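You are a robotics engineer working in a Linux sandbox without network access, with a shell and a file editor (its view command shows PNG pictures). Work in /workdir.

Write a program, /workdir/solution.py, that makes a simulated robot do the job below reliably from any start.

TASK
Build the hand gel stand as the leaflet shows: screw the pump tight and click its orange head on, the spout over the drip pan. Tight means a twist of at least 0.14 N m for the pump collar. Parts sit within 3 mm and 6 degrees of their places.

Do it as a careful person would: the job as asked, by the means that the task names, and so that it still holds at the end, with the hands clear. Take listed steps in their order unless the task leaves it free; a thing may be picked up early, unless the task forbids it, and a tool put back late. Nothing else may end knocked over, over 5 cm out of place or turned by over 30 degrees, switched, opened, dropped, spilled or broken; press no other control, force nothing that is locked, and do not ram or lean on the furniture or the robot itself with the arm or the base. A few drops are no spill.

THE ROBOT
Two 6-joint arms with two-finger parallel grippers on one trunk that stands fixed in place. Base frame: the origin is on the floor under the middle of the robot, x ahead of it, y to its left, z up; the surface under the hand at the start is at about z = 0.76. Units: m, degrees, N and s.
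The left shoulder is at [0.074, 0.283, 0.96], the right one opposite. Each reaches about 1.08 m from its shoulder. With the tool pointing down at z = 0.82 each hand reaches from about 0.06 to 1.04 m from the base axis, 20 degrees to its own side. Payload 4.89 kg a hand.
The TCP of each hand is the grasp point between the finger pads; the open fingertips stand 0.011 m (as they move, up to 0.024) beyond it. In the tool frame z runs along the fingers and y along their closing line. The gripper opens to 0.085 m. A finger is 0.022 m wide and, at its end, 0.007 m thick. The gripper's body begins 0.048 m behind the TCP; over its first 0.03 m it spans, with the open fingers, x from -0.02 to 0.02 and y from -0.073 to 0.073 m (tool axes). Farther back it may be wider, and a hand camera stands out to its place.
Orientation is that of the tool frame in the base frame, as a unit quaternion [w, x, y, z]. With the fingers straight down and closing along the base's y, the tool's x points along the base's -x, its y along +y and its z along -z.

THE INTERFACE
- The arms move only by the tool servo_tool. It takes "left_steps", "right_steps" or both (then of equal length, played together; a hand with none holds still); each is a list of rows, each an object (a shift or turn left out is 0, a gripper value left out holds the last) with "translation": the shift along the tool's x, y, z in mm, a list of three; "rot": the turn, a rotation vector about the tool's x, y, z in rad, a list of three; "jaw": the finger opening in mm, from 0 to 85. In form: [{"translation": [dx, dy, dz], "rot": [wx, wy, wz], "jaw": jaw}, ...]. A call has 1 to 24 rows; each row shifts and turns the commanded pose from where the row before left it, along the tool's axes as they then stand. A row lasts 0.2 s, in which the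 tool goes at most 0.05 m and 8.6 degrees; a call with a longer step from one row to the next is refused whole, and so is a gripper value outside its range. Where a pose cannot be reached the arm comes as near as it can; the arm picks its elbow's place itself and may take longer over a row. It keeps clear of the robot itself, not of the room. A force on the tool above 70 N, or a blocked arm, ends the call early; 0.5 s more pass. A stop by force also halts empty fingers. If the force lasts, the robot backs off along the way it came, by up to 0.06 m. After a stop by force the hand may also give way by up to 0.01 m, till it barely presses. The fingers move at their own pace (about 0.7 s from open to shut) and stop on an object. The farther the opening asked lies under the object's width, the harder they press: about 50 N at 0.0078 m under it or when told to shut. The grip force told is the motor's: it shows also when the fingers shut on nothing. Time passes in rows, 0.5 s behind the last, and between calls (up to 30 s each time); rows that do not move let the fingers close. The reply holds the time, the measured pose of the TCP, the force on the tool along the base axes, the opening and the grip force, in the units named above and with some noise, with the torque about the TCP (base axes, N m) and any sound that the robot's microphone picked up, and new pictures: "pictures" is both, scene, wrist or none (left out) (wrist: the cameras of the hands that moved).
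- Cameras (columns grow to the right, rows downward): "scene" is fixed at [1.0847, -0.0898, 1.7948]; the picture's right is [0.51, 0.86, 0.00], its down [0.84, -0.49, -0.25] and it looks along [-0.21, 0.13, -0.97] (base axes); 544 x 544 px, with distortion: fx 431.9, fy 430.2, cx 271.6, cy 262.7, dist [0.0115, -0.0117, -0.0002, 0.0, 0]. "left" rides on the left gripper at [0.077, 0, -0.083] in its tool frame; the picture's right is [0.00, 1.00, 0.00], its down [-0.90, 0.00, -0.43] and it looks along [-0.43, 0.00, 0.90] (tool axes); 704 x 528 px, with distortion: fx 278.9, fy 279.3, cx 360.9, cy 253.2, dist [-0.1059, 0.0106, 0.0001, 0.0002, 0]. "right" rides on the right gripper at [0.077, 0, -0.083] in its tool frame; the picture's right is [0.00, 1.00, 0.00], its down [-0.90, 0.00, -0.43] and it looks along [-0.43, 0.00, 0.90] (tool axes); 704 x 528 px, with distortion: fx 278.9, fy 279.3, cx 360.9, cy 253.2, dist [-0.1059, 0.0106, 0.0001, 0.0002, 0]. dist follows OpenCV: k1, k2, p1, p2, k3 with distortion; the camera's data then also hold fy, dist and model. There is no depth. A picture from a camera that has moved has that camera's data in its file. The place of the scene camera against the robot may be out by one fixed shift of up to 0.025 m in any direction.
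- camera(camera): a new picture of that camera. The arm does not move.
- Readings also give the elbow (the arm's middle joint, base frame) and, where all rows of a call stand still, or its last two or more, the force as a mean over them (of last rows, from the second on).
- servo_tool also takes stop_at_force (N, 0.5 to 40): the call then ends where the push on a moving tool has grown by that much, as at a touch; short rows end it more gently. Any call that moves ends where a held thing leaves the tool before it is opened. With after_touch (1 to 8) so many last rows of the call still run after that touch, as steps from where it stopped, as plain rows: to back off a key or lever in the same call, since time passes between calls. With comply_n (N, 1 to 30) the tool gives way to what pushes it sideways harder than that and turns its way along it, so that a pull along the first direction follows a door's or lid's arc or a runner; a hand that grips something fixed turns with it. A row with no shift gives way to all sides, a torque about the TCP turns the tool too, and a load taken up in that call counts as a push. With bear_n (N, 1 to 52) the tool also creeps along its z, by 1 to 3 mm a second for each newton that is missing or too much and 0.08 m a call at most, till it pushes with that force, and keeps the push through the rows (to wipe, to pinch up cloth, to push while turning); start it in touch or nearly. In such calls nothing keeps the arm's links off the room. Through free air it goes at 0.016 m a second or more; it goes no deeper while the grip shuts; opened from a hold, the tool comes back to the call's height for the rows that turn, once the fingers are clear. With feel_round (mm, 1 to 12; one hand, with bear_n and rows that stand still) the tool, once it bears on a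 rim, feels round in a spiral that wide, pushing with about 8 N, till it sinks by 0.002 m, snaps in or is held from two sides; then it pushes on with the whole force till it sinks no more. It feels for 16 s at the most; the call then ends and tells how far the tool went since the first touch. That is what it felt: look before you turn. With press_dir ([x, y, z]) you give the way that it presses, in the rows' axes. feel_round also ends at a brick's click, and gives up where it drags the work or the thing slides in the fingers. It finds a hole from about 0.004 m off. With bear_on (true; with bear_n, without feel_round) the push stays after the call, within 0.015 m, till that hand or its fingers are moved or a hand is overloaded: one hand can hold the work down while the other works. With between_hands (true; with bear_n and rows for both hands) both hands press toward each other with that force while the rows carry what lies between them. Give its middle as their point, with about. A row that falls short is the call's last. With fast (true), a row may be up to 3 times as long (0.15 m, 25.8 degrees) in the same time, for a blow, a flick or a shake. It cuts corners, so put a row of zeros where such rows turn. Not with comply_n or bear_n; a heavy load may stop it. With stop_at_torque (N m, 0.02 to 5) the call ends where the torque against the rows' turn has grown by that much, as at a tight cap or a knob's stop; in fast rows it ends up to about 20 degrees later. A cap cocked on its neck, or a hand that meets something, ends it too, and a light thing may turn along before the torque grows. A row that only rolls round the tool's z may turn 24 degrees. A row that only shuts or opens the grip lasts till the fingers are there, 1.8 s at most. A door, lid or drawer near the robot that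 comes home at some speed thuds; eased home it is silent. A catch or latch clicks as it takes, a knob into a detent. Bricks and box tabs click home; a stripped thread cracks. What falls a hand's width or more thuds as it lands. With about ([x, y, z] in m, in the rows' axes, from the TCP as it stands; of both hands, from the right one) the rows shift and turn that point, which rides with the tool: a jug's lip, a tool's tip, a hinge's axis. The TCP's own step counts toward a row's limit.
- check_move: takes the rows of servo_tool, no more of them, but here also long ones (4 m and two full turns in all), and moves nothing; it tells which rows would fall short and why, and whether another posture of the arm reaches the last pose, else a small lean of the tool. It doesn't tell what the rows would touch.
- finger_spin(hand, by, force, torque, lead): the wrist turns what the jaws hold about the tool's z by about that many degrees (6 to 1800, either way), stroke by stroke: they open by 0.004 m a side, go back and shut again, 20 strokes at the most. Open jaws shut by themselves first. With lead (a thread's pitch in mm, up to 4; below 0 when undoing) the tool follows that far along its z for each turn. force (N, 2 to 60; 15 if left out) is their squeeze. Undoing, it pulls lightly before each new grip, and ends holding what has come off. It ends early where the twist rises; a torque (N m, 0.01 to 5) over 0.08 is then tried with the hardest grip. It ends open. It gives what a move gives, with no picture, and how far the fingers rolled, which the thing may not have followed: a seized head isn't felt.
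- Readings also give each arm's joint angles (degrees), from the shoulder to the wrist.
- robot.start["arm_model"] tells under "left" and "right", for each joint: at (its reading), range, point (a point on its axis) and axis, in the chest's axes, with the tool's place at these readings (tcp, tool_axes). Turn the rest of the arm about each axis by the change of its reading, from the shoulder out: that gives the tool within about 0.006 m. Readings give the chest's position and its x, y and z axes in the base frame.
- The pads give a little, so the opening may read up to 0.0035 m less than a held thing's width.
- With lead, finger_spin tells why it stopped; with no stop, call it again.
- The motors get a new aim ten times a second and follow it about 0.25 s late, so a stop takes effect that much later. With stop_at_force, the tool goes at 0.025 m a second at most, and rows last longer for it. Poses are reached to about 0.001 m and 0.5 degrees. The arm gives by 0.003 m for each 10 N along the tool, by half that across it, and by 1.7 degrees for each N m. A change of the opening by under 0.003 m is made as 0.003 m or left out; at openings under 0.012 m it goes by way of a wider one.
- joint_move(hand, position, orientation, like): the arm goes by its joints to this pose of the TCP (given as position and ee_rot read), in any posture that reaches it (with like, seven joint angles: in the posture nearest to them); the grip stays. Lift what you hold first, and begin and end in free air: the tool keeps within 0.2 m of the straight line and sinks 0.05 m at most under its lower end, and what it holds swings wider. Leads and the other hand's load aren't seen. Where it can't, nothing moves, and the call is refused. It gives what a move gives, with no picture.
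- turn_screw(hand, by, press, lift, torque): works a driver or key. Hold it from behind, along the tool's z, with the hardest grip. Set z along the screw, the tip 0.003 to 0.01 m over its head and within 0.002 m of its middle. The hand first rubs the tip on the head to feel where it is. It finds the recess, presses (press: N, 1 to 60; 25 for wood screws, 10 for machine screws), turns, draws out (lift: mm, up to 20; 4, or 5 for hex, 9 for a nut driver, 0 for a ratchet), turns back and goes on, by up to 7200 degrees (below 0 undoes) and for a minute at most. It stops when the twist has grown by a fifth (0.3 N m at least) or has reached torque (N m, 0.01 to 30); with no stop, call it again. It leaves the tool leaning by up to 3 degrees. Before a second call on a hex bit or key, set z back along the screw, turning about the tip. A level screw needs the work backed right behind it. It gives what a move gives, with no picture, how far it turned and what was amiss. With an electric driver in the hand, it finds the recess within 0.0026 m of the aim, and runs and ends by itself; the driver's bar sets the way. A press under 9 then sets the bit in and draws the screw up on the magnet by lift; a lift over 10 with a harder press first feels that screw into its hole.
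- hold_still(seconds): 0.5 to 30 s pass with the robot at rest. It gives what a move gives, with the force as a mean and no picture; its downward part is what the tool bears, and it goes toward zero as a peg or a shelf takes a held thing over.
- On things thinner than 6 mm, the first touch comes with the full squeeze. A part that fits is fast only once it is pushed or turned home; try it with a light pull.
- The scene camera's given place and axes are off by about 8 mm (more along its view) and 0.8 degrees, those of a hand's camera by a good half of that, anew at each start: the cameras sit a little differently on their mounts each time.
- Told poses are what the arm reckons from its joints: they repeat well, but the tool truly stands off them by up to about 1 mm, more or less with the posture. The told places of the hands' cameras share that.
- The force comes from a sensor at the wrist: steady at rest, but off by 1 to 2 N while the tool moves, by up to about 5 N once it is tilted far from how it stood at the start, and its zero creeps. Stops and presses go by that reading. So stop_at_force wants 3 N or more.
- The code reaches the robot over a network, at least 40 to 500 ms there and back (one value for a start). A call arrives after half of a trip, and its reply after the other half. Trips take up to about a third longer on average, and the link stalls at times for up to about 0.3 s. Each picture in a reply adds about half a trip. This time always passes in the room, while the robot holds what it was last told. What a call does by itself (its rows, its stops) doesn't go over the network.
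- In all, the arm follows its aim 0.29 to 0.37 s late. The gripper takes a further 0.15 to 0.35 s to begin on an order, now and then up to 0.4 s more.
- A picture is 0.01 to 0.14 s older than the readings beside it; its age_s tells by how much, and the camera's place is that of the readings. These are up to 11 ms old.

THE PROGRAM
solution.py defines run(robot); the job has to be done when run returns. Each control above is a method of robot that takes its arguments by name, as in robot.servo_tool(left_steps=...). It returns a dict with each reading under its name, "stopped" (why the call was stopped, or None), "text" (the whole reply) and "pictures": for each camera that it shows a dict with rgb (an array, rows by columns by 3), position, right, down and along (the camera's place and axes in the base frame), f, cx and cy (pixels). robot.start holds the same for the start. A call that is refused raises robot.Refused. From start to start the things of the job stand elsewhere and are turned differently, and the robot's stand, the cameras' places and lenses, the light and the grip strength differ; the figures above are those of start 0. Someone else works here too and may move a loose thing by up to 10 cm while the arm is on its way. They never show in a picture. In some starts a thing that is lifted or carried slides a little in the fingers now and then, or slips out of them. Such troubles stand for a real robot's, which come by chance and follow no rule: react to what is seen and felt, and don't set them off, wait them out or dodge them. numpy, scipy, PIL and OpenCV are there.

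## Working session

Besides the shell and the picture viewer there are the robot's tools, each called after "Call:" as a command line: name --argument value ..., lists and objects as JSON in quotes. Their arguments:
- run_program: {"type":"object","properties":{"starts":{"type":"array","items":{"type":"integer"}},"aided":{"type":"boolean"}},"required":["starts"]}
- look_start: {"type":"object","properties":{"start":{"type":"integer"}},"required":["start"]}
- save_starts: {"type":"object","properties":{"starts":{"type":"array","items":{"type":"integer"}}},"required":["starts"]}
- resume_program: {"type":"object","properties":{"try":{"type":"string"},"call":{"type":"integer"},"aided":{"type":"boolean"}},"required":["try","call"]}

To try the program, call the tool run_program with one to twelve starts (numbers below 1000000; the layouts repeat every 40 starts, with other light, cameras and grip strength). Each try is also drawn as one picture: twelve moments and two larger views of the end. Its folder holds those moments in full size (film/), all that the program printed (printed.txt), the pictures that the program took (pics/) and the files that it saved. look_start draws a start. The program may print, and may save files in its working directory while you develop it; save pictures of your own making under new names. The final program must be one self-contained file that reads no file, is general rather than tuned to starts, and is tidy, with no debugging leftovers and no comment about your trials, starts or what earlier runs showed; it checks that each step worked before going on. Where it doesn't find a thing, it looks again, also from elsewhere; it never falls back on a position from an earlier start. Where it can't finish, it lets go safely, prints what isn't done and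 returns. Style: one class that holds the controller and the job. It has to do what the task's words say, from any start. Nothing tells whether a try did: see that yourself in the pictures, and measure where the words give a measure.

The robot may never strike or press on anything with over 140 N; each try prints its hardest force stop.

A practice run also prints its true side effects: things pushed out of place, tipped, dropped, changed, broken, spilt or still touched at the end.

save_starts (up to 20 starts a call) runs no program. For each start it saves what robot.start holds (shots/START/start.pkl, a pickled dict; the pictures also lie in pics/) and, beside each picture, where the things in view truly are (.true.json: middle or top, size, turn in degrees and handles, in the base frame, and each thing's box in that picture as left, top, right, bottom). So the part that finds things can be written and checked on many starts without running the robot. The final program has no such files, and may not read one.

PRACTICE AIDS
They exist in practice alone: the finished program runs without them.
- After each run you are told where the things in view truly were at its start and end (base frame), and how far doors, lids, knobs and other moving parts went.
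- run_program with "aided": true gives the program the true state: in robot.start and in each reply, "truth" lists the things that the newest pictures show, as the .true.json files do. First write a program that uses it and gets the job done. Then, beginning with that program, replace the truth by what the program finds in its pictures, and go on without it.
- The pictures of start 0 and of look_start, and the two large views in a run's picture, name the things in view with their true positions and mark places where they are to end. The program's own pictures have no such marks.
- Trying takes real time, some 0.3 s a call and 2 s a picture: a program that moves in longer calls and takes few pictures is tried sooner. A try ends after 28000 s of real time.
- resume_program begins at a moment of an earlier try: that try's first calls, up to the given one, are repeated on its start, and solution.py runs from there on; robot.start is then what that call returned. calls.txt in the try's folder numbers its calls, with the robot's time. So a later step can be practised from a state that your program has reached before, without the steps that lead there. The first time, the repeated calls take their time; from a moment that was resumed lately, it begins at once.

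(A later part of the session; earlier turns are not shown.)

View /workdir/tmp/m.png

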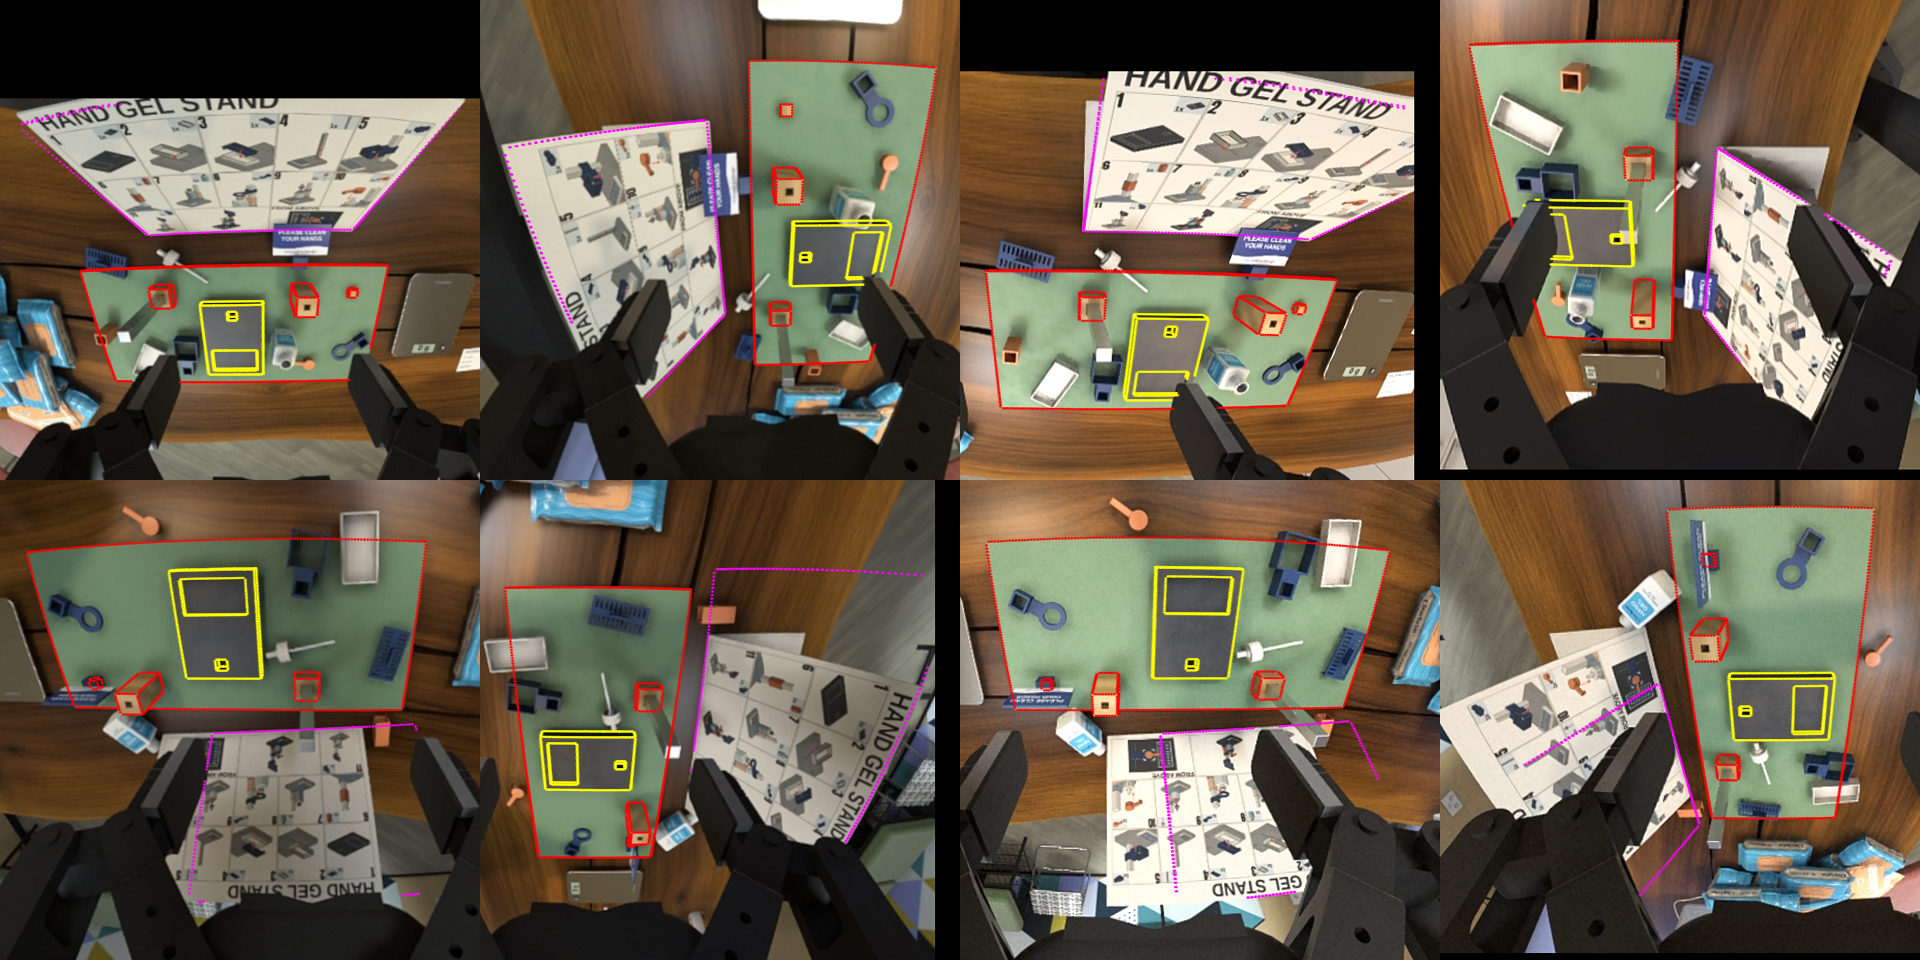

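```bash
cd /workdir; ls -la src dev; wc -l src/*.py dev/*.py
```

```text
dev:
total 88
drwxr-xr-x 3 agent agent 4096 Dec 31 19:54 .
drwxr-xr-x 9 agent agent 4096 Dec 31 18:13 ..
drwxr-xr-x 2 agent agent 4096 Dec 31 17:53 __pycache__
-rwxr-xr-x 1 agent agent  133 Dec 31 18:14 build.sh
-rw-r--r-- 1 agent agent 2375 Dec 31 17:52 col.py
-rw-r--r-- 1 agent agent 8007 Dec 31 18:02 dims.py
-rw-r--r-- 1 agent agent 1731 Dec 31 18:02 dims2.py
-rw-r--r-- 1 agent agent 2378 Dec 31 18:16 draw.py
-rw-r--r-- 1 agent agent 1101 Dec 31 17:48 e1.py
-rw-r--r-- 1 agent agent 1444 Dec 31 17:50 e2.py
-rw-r--r-- 1 agent agent 3057 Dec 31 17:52 e3.py
-rw-r--r-- 1 agent agent 1028 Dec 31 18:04 e4.py
-rw-r--r-- 1 agent agent 3376 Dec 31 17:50 exlib.py
-rw-r--r-- 1 agent agent  886 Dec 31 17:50 kin.py
-rw-r--r-- 1 agent agent 7363 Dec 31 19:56 lab.py
-rw-r--r-- 1 agent agent  864 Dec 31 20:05 lib.py
-rw-r--r-- 1 agent agent 4551 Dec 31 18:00 v0.py
-rw-r--r-- 1 agent agent 1217 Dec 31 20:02 x1.py
-rw-r--r-- 1 agent agent  972 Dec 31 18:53 x2.py

src:
total 76
drwxr-xr-x 2 agent agent  4096 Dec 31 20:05 .
drwxr-xr-x 9 agent agent  4096 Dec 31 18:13 ..
-rw-r--r-- 1 agent agent 13972 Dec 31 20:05 a_model.py
-rw-r--r-- 1 agent agent  7677 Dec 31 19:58 b_arm.py
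-rw-r--r-- 1 agent agent  9072 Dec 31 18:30 c_fit.py
-rw-r--r-- 1 agent agent  6635 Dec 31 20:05 d_find.py
-rw-r--r-- 1 agent agent  8735 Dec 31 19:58 m_move.py
-rw-r--r-- 1 agent agent  3448 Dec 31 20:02 n_look.py
-rw-r--r-- 1 agent agent  4360 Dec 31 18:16 p_plan.py
  252 src/a_model.py
  140 src/b_arm.py
  151 src/c_fit.py
  112 src/d_find.py
  174 src/m_move.py
   59 src/n_look.py
   70 src/p_plan.py
   37 dev/col.py
  107 dev/dims.py
   27 dev/dims2.py
   35 dev/draw.py
   19 dev/e1.py
   28 dev/e2.py
   56 dev/e3.py
   20 dev/e4.py
   67 dev/exlib.py
   21 dev/kin.py
  109 dev/lab.py
   11 dev/lib.py
   83 dev/v0.py
   19 dev/x1.py
   14 dev/x2.py
 1611 total
```

```bash
cd /workdir; cat src/a_model.py src/b_arm.py
```

```text
"""Builds the hand gel stand: finds the parts with the cameras, fits them in the leaflet's order, screws the pump
tight and clicks its head on.  Lengths are in mm, angles in degrees, poses are 4 x 4 matrices in the base frame."""
import itertools
from types import SimpleNamespace

import cv2
import numpy as np
from numpy.linalg import inv, norm
from scipy.ndimage import gaussian_filter1d, map_coordinates
from scipy.sparse.csgraph import dijkstra
from scipy.spatial.transform import Rotation

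# ---------------------------------------------------------------------------------------------------- geometry
X, Y, Z = np.eye(3)


def pose(position=(0, 0, 0), rotation=np.eye(3)):
    position, rotation = np.asarray(position, float), np.asarray(rotation, float)
    T = np.zeros(np.broadcast_shapes(position.shape[:-1], rotation.shape[:-2]) + (4, 4))
    T[..., :3, :3], T[..., :3, 3], T[..., 3, 3] = rotation, position, 1
    return T


def twist(step):
    """The pose for a shift (first three numbers) and a rotation vector (last three)."""
    step = np.asarray(step, float)
    rotation = Rotation.from_rotvec(step[..., 3:].reshape(-1, 3), degrees=True).as_matrix()
    return pose(step[..., :3], rotation.reshape(step.shape[:-1] + (3, 3)))


def untwist(T):
    return np.r_[T[:3, 3], Rotation.from_matrix(T[:3, :3]).as_rotvec(degrees=True)]


def turn(axis, angle):
    return twist(np.multiply.outer(angle, np.r_[0, 0, 0, axis]))


def apply(T, points):
    points = np.asarray(points, float)
    if points.ndim == 1:
        return T[..., :3, :3] @ points + T[..., :3, 3]
    return points @ T[..., :3, :3].swapaxes(-1, -2) + T[..., None, :3, 3]


def unit(vector):
    vector = np.asarray(vector, float)
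    return vector / np.maximum(norm(vector, axis=-1, keepdims=True), 1e-9)


def angle_between(a, b):
    return np.degrees(np.arccos(np.clip((unit(a) * unit(b)).sum(-1), -1, 1)))


def upright(up):
    """The smallest turn that brings this direction to point up."""
    axis = np.cross(up, Z)
    return turn(unit(axis) if norm(axis) > 1e-6 else X, angle_between(up, Z))


def apart(A, B):
    """Distance and angle between two poses."""
    step = untwist(inv(A) @ B)
    return norm(step[:3]), norm(step[3:])


def between(A, B, shares):
    step = untwist(inv(A) @ B)
    return A @ twist(np.multiply.outer(shares, step))


def lattice(*axes):
    return np.array(list(itertools.product(*map(np.atleast_1d, axes))), float).reshape(-1, len(axes))


# ------------------------------------------------------------------------------------------------------ shapes
NAVY, ORANGE, WHITE, GREEN, CYAN, PLAIN, HOLE = range(7)
TABLE = 760.0
BOARD = 10.5


def block(x, y, z, colour, kind='box'):
    """One piece of a shape.  A span is (from, to), or a half width."""
    spans = [(-s, s) if np.isscalar(s) else sorted(s) for s in (x, y, z)]
    return SimpleNamespace(spans=spans, colour=colour, kind=kind)


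def disc(radius, z, colour, x=0, y=0):
    return block((x - radius, x + radius), (y - radius, y + radius), z, colour, 'round')


def inside(shape, points):
    q = (points[:, None] - shape.centre) / shape.half
    within = (abs(q) < 1).all(2) & (~shape.round | (q[..., 0] ** 2 + q[..., 1] ** 2 < 1))
    return within[:, shape.solid].any(1) & ~within[:, shape.colour == HOLE].any(1)


def distance(shape, points):
    """Distance of points from the shape with its holes filled."""
    nearest = np.full(len(points), np.inf)
    for k in np.flatnonzero(shape.solid):
        x, y, z = abs(points - shape.centre[k]).T
        a, b, c = shape.half[k]
        x, y = (np.hypot(x, y) - a, np.full_like(y, -1e3)) if shape.round[k] else (x - a, y - b)
        z = z - c
        outer = np.sqrt(np.maximum(x, 0) ** 2 + np.maximum(y, 0) ** 2 + np.maximum(z, 0) ** 2)
        nearest = np.minimum(nearest, outer + np.minimum(np.maximum(np.maximum(x, y), z), 0))
    return nearest


def hidden(shape, eye, points):
    """Which points the shape hides from the eye (all in the shape's frame)."""
    length = norm(points - eye, axis=1)
    half = shape.half + np.where(shape.colour == HOLE, 0.1, -0.1)[:, None]
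    start = (eye - shape.centre) / half
    way = ((points - eye) / length[:, None] + 1e-12)[:, None] / half
    low, high = (-1 - start) / way, (1 - start) / way
    enter, leave = np.minimum(low, high).max(2), np.maximum(low, high).min(2)
    a = way[..., 0] ** 2 + way[..., 1] ** 2
    b = way[..., 0] * start[:, 0] + way[..., 1] * start[:, 1]
    root = np.sqrt(np.maximum(b * b - a * (start[:, 0] ** 2 + start[:, 1] ** 2 - 1), 0))
    enter = np.maximum(np.where(shape.round, np.maximum(enter, (-b - root) / a), enter), 0)
    leave = np.minimum(np.where(shape.round, np.minimum(leave, (root - b) / a), leave), length[:, None] - 0.6)
    hit = leave[:, shape.solid] > enter[:, shape.solid] + 1e-3
    for k in np.flatnonzero(shape.colour == HOLE):
        hit &= (enter[:, [k]] > enter[:, shape.solid]) | (leave[:, [k]] < leave[:, shape.solid])
    return hit.any(1)


def make_shape(pieces, spacing=2.0):
    """A solid made of boxes and upright cylinders, with points along its edges and on its surface."""
    spans = np.array([p.spans for p in pieces], float)
    shape = SimpleNamespace(centre=spans.mean(2), half=np.ptp(spans, axis=2) / 2,
                            colour=np.array([p.colour for p in pieces]),
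                            round=np.array([p.kind == 'round' for p in pieces]),
                            paint=np.array([p.kind == 'paint' for p in pieces]))
    shape.solid = (shape.colour != HOLE) & ~shape.paint
    shape.low, shape.high = spans[shape.solid, :, 0].min(0), spans[shape.solid, :, 1].max(0)
    shape.middle, shape.radius = (shape.low + shape.high) / 2, norm(shape.high - shape.low) / 2
    edges, skin = [], []
    for k, (centre, half) in enumerate(zip(shape.centre, shape.half)):
        fine = [np.linspace(-1, 1, int(2 * h / spacing) + 2)[1:-1] for h in half]
        coarse = [np.linspace(-1, 1, 2 * int(h / spacing + 1) + 1)[1::2] for h in half]
        if shape.round[k]:
            a = np.linspace(0, 2 * np.pi, max(8, int(2 * np.pi * half[0] / spacing)), endpoint=False)
            rim = np.c_[np.cos(a), np.sin(a), 0 * a]
            lines = [(rim + side * Z, np.cross(Z, rim), rim) for side in (-1, 1)]
            faces = [(rim[::2] + z * Z, rim[::2]) for z in coarse[2]]
            lid = lattice(coarse[0], coarse[1], 0)
            faces += [(lid[norm(lid, axis=1) < 1] + side * Z, side * Z) for side in (-1, 1)]
        else:
            lines = [(np.roll(lattice(fine[i], (-1, 1), (-1, 1)), i, 1), np.roll(X, i), np.roll(Y, i))
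                     for i in range(3)]
            faces = [(np.roll(lattice(side, coarse[i - 2], coarse[i - 1]), i, 1), side * np.roll(X, i))
                     for i in range(3) for side in (-1, 1)]
        for spot, along, across in lines:
            spot = centre + spot * half
            filled = sum(inside(shape, spot + 0.1 * (i * across + j * np.cross(along, across))).astype(int)
                         for i in (-1, 1) for j in (-1, 1))
            keep = (filled % 2 == 1) | (shape.paint[k] & (filled == 2))
            edges.append(np.c_[spot, along + 0 * spot][keep])
        for spot, normal in faces if shape.solid[k] else ():
            spot = centre + spot * half
            keep = inside(shape, spot - 0.1 * normal) & ~inside(shape, spot + 0.1 * normal)
            skin.append(np.c_[spot, normal + 0 * spot, np.full(len(spot), shape.colour[k])][keep])
    shape.edge, shape.edge_way = np.hsplit(np.concatenate(edges), 2)
    skin = np.concatenate(skin)
    shape.skin, shape.normal, shape.skin_colour = skin[:, :3], skin[:, 3:6], skin[:, 6].astype(int)
    for k in np.flatnonzero(shape.paint):
        shape.skin_colour[(abs(shape.skin - shape.centre[k]) < shape.half[k] + 0.01).all(1)] = shape.colour[k]
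    shape.balls = np.c_[shape.skin[::6], np.full(len(shape.skin[::6]), 3.0)]
    return shape


# The parts stand as they do when built in: z is up and x points from the post to the drip pan.
SHAPES = {
    'foot': make_shape([block((-26, 160), 67.9, (2, 24), PLAIN), block(10.5, 10.5, (5, 24), HOLE),
                        block((88.7, 147.3), 53.2, (17, 24), HOLE)], 3),
    'pan': make_shape([block(27.9, 51.9, (0, 3.4), WHITE)]
                      + [block((25.2 * s, 27.9 * s), 51.9, (3.4, 20.3), WHITE) for s in (-1, 1)]
                      + [block(25.2, (49.2 * s, 51.9 * s), (3.4, 20.3), WHITE) for s in (-1, 1)]),
    'grid': make_shape([block(24, 47.9, (10, 13), NAVY), block(2, 15.5, (13, 28.6), NAVY)]
                       + [block(22, (43.6 * s, 46.1 * s), (0, 10), NAVY) for s in (-1, 1)]
                       + [block((6 * s, 19 * s), (y - 2, y + 2), (10, 13), HOLE)
                          for s in (-1, 1) for y in range(-40, 41, 8)]),
    'post': make_shape([block(9.8, 9.8, (0, 190), PLAIN)]),
    'cradle': make_shape([block((-14.8, 29), 14.8, (0, 29.5), NAVY), block((28.2, 83.8), 27.9, (0, 29.5), NAVY),
                          block(10.5, 10.5, (0, 29.5), HOLE), block((31, 81), 25, (0, 29.5), HOLE)]),
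    'sleeve': make_shape([block(13.7, 13.7, (0, 55.9), ORANGE), block(10.5, 10.5, (0, 55.9), HOLE)]),
    'bottle': make_shape([block(24, 19.3, (3, 83.2), WHITE), block(19.3, 24, (3, 83.2), WHITE)]
                         + [disc(4.7, (3, 83.2), WHITE, x, y) for x in (-19.3, 19.3) for y in (-19.3, 19.3)]
                         + [disc(13, (0, 100.6), WHITE), disc(13.5, (100.6, 110.1), WHITE),
                            disc(9.8, (20, 110.1), HOLE), block(19.2, 24, (32.3, 77.2), CYAN, 'paint'),
                            block(24, 19.2, (32.3, 77.2), CYAN, 'paint')]),
    'ring': make_shape([block(14.8, 14.8, (0, 19.6), NAVY), block((14.8, 40), 12, (0, 5.7), NAVY),
                        disc(24, (0, 5.7), NAVY, 56), block(10.5, 10.5, (0, 19.6), HOLE),
                        disc(14.3, (0, 5.7), HOLE, 56)]),
    'pump': make_shape([disc(16.9, (0, 18.9), WHITE), disc(7.8, (18.9, 23.3), WHITE), disc(5, (23.3, 40.5), WHITE),
                        disc(2.5, (-79.4, 0), WHITE)]),
    'head': make_shape([disc(13, (0, 11.7), ORANGE), disc(14.2, (11.7, 18.4), ORANGE),
                        block((10, 49.5), 4.6, (12.4, 17.5), ORANGE), block((43.5, 49.5), 3.5, (7.2, 12.4), ORANGE)]),
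    'sign': make_shape([block(14.8, 14.8, (0, 25.6), NAVY), block(2.5, 54.7, (25.6, 88.9), NAVY),
                        block(2.5, 54.7, (25.6, 41.2), WHITE, 'paint')]),
    # The board carries the post's holder and two wooden blocks.
    'board': make_shape([block(154.5, 339.5, (0, BOARD), GREEN), block((-117, -73), (-172, -128), (BOARD, 40.3), PLAIN),
                         block((-115, -75), (130, 170), (BOARD, 96.5), PLAIN),
                         block((-104, -86), (256, 274), (BOARD, 24), PLAIN)], 5),
    'leaflet': make_shape([block(1, 210, (0, 297), WHITE)], 6),
    # Room to keep out of: beyond the board's ends (a scale and a spray bottle; packs of wipes and a tub), and more.
    'beside': make_shape([block((-118, 58), (367, 593), (0, 21), PLAIN), block((-500, -250), (630, 900), (0, 290), PLAIN),
                          block((-250, 250), (620, 900), (0, 50), PLAIN), block((-110, 400), (-740, -420), (0, 60), PLAIN),
                          block((-220, 400), (-740, -465), (0, 155), PLAIN), block(600, (-1300, -740), (0, 330), PLAIN)], 200),
    'leaflet room': make_shape([block((-150, 6), 218, (-5, 305), PLAIN)], 50),
    'unseen room': make_shape([block((330, 1500), 1500, (-500, 0), PLAIN)], 400),
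    'hand room': make_shape([block((-80, 110), 90, (-330, 30), PLAIN)], 50),
}


def symmetries(count, over=None):
    """Turns that leave a part as it was: so many about its z and, with a height, also end over end."""
    turns = list(turn(Z, np.arange(count) * 360 / count))
    return np.array(turns + ([T @ pose(over * Z) @ turn(X, 180) for T in turns] if over else []))


def part(seat, rise, same, rests, grips):
    """seat: its place in the foot's frame; rise: how far above that its way in begins; same: its symmetries;
    rests: which of its directions can point up as it lies about; grips: (closing axis, width, points to pinch)."""
    return SimpleNamespace(seat=pose(seat), rise=rise, same=same, rests=unit(rests), grips=grips)


PARTS = {
    'pan': part((118, 0, 17.7), 7, symmetries(2), [Z, -Z, X, Y],
                [(X, 55.8, lattice(0, (-30, 0, 30), (12, 15.5, 19))), (Z, 20.3, lattice(0, (-45, 45), 10.2))]),
    'grid': part((118, 0, 21.5), 17, symmetries(2), [Z, (0.55, 0, -0.84), X],
                 [(X, 4, lattice(0, (-6, 0, 6), (22.5, 25))), (X, 48, lattice(0, (-30, 0, 30), (11.5, 14)))]),
    'post': part((0, 0, 5), 19, symmetries(4, 190), [Z, X], [(X, 19.8, lattice(0, 0, (95, 130, 155, 172)))]),
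    'cradle': part((0, 0, 24.4), 171, symmetries(1, 29.5), [Z, Y],
                   [(Y, 29.6, lattice((-6, 4, 14), 0, (15, 22))), (Y, 55.8, lattice((42, 56, 70), 0, (13, 20)))]),
    'sleeve': part((0, 0, 54.2), 141, symmetries(4, 55.9), [Z, X],
                   [(X, 27.4, lattice(0, (-8, 0, 8), (20, 32, 44)))]),
    'bottle': part((56, 0, 24), 30, symmetries(4), [Z, X],
                   [(X, 48, lattice(0, (-10, 0, 10), (45, 58, 72))), (X, 27, lattice(0, 0, (97, 102)))]),
    'ring': part((0, 0, 110.8), 85, symmetries(1), [Z, (0.21, 0, -0.98), (-0.13, 0.99, 0)],
                 [(Y, 29.6, lattice((-7, 0, 7), 0, (11, 14, 17))), (Y, 48, lattice(56, 0, (4, 8, 10)))]),
    'pump': part((56, 0, 125), 90, symmetries(24), [X],
                 [(X, 33.8, lattice(0, (-4, 0, 4), (7, 10.5, 14)))]),
    'head': part((56, 0, 150), 10, symmetries(1), [Z, -Z, (0.2, 0.97, 0.1)],
                 [(Y, 28.4, lattice((-3, 0, 3), 0, (10, 13)))]),
    'sign': part((0, 0, 173.6), 22, symmetries(2), [Z, (0.98, 0, 0.19), (0, 0.84, 0.54)],
                 [(X, 5, lattice(0, (-35, 0, 35), (60, 76))), (Y, 29.6, lattice((-8, 0, 8), 0, (12, 18))),
                  (X, 29.6, lattice(0, (-6, 0, 6), (12, 18)))]),
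}


# ------------------------------------------------------------------------------------------------------- robot
SIDES = {'left': -1, 'right': 1}
JOINT_LOW = np.array([-75, -40, 14, -62, 18, -170])
JOINT_HIGH = np.array([50, 108, 152, 200, 162, 170])
CAMERA = pose((77, 0, -82.7), np.c_[Y, -X, Z]) @ turn(X, -25.5)
DOWN = turn(Y, 180)


def joints(side, tool):
    """Joint angles for tool poses (elbow up); NaN where the arm does not reach."""
    s, z = SIDES[side], tool[..., :3, 2]
    wrist = tool[..., :3, 3] - 242 * z - (60, -420 * s, 960)
    with np.errstate(invalid='ignore'):
        swing = np.arctan2(wrist[..., 1], wrist[..., 0]) - np.arcsin(134 * s / norm(wrist[..., :2], axis=-1))
        out = np.stack([np.cos(swing), np.sin(swing), 0 * swing], -1)
        across = np.cross(Z, out)
        link = unit(np.cross(z, across))
        reach, height = ((wrist - 100 * link) * out).sum(-1), (wrist - 100 * link)[..., 2]
        elbow = np.arccos((reach ** 2 + height ** 2 - 425 ** 2 - 392 ** 2) / (2 * 425 * 392))
        lift = np.arctan2(reach, height) - np.arctan2(392 * np.sin(elbow), 425 + 392 * np.cos(elbow))
        pitch = lift + elbow + np.arctan2(link[..., 2], (link * out).sum(-1))
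        x = tool[..., :3, 0]
        roll = s * np.arctan2((x * np.cross(link, z)).sum(-1), -(x * link).sum(-1))
        q = np.degrees(np.stack([s * swing, lift, elbow, pitch, np.arccos(s * (z * across).sum(-1)), roll], -1))
        return np.where(((q > JOINT_LOW) & (q < JOINT_HIGH)).all(-1, keepdims=True), q, np.nan)


def forward(side, q):
    """Tool poses for joint angles, and balls (x, y, z, radius) that cover the arm."""
    s = SIDES[side]
    swing, lift, elbow, pitch, yaw, roll = np.moveaxis(np.radians(q)[..., None], -2, 0)
    out = np.cos(swing) * X + np.sin(s * swing) * Y
    across = np.cross(Z, out)
    shoulder = np.array([60, -420 * s, 960])
    knee = shoulder + 425 * (out * np.sin(lift) + Z * np.cos(lift))
    end = knee + 392 * (out * np.sin(lift + elbow) + Z * np.cos(lift + elbow))
    link = out * np.cos(lift + elbow - pitch) - Z * np.sin(lift + elbow - pitch)
    first = end + 134 * s * across
    wrist = first + 100 * link
    z = s * np.cos(yaw) * across + np.sin(yaw) * np.cross(across, link)
    x = -np.cos(roll) * link + np.sin(s * roll) * np.cross(link, z)
    bars = [(shoulder + 138 * s * across, knee + 138 * s * across, 9, 66), (knee + 69 * s * across, knee, 2, 70),
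            (knee, end, 11, 50), (end - 20 * s * across, first, 5, 50), (first - 20 * link, wrist + 20 * link, 5, 48)]
    balls = [np.concatenate([a + t * (b - a), radius + 0 * swing], -1)
             for a, b, count, radius in bars for t in np.linspace(0, 1, count)]
    return pose(wrist + 242 * z, np.stack([x, np.cross(z, x), z], -1)), np.stack(balls, -2)


def fingertip(gap):
    """How far the fingertips stand beyond the TCP."""
    return np.sqrt(57.1 ** 2 - (gap / 2 - 5) ** 2) - 33.1


def hand_balls(gap):
    """Balls that cover the hand, in the tool frame; those of the fingers come first."""
    tip, half = fingertip(gap), gap / 2
    knuckle = np.interp(gap, (0, 25, 50, 85), (54, 58, 61, 64)), np.interp(gap, (0, 25, 50, 85), (-62, -67, -74, -85))
    bars = [((-10, 0, 10), (half + 1, tip - 1), (half + 6, tip - 1), 2, 1),
            ((-7.3, 0, 7.3), (half + 3.75, tip - 4), (half + 3.75, tip - 17), 3, 3.75),
            ((-5, 5), (half + 6.5, tip - 24), (half + 6.5, tip - 42), 3, 6.5),
            ((-11, 11), (half + 20, tip - 45), knuckle, 3, 10), ((-11, 11), (45, -90), (30, -95), 2, 12),
            ((-12, 0, 12), (13, -78), (half + 7, tip - 46), 4, 7), ((-10, 10), (10, -58), (30, -62), 2, 11),
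            ((-47,), (7, -96), (7, -108), 2, 16), ((55, 80), (0, -104), (0, -104), 1, 25),
            ((88,), (5, -92), (5, -116), 2, 14), ((0,), (0, -112), (0, -262), 6, 44)]
    balls = [(x, side * y, z, radius) for xs, a, b, count, radius in bars for y, z in np.linspace(a, b, count)
             for x in xs for side in ((-1, 1) if y else (1,))]
    return np.array(balls)


FINGER_BALLS = 42


def carry(T, balls):
    moved = apply(T, balls[:, :3])
    return np.concatenate([moved, np.broadcast_to(balls[:, 3:], moved.shape[:-1] + (1,))], -1)


def clearance(balls, obstacles, enough=30.0, floor=TABLE):
    """The distance of each ball from the table and from the obstacles, a list of (shape, pose)."""
    points, radius = np.ascontiguousarray(balls[..., :3]).reshape(-1, 3), balls[..., 3].ravel()
    gap = np.minimum(points[:, 2] - radius - floor, enough)
    square = np.einsum('ij,ij->i', points, points)
    for shape, T in obstacles:
        middle = apply(T, shape.middle)
        top = middle[2] + abs(T[2, :3]) @ (shape.high - shape.middle)
        near = np.flatnonzero((points[:, 2] - radius < top + enough)
                              & (square - 2 * points @ middle + middle @ middle < (shape.radius + enough + radius) ** 2))
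        if len(near):
            gap[near] = np.minimum(gap[near], distance(shape, apply(inv(T), points[near])) - radius[near])
    return gap.reshape(balls.shape[:-1])


def room_for(side, tools, balls, obstacles, enough=30.0):
    """The clearance of the fingers and that of all the rest at tool poses; none where the arm does not reach."""
    q = joints(side, tools)
    room = np.zeros((len(tools), 2))
    good = ~np.isnan(q[:, 0])
    if good.any():
        gaps = clearance(np.concatenate([carry(tools[good], balls), forward(side, q[good])[1]], 1), obstacles, enough)
        room[good] = np.c_[gaps[:, :FINGER_BALLS].min(1), gaps[:, FINGER_BALLS:].min(1)]
    return room


def opening_for(width):
    return min(width + 16, 85)


def make_grasps(name):
    """All ways to hold a part: tool poses in its frame, widths, and how hard a push from below tries each hold."""
    shape, tools, widths, strains = SHAPES[name], [], [], []
    for axis, width, spots in PARTS[name].grips:
        tip = fingertip(width)
        base = pose(rotation=np.c_[np.roll(axis, -1), axis, np.roll(axis, 1)])
        ways = np.concatenate([base @ turn(Y, np.arange(0, 360, 15.0)) @ turn(Z, flip) for flip in (0, 180)])
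        held = (pose(spots)[:, None] @ ways @ pose((7 - tip) * Z)).reshape(-1, 4, 4)
        alone = [(shape, np.eye(4))]
        good = clearance(carry(held, hand_balls(width + 2)[:FINGER_BALLS]), alone, 5, -np.inf).min(1) > 0.4
        good &= clearance(carry(held, hand_balls(width)[FINGER_BALLS:]), alone, 5, -np.inf).min(1) > 3
        for back in (0, 12, 25, 40):
            coming = carry(held @ pose(-back * Z), hand_balls(opening_for(width)))
            good &= clearance(coming, alone, 5, -np.inf).min(1) > 3
        pad = lattice(np.arange(-9, 10, 2), 0, tip - np.arange(2, 36, 2))
        for tool in held[good]:
            touch = np.all([inside(shape, apply(tool, pad + s * (width / 2 - 0.5) * Y)) for s in (-1, 1)], 0)
            if touch.sum() >= 8:
                contact = apply(tool, pad[touch])
                middle = contact.mean(0)
                tools.append(tool)
                widths.append(width)
                strains.append((10 + abs(np.cross(middle, Z) @ axis)) / norm(contact - middle, axis=1).mean())
    return SimpleNamespace(tool=np.array(tools), width=np.array(widths), strain=np.array(strains))


def around(points, distance):
    """Tool poses from which a hand's camera looks at one of the points."""
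    ways = [DOWN] + [turn(Z, a) @ turn(Y, tilt) @ DOWN for tilt in (25, 45, 60) for a in range(0, 360, 30)]
    cameras = (np.array(ways)[:, None] @ turn(Z, np.arange(0, 360, 45.0))).reshape(-1, 4, 4)
    return (pose(points)[:, None] @ cameras @ pose(-distance * Z) @ turn(X, -16) @ inv(CAMERA)).reshape(-1, 4, 4)
```

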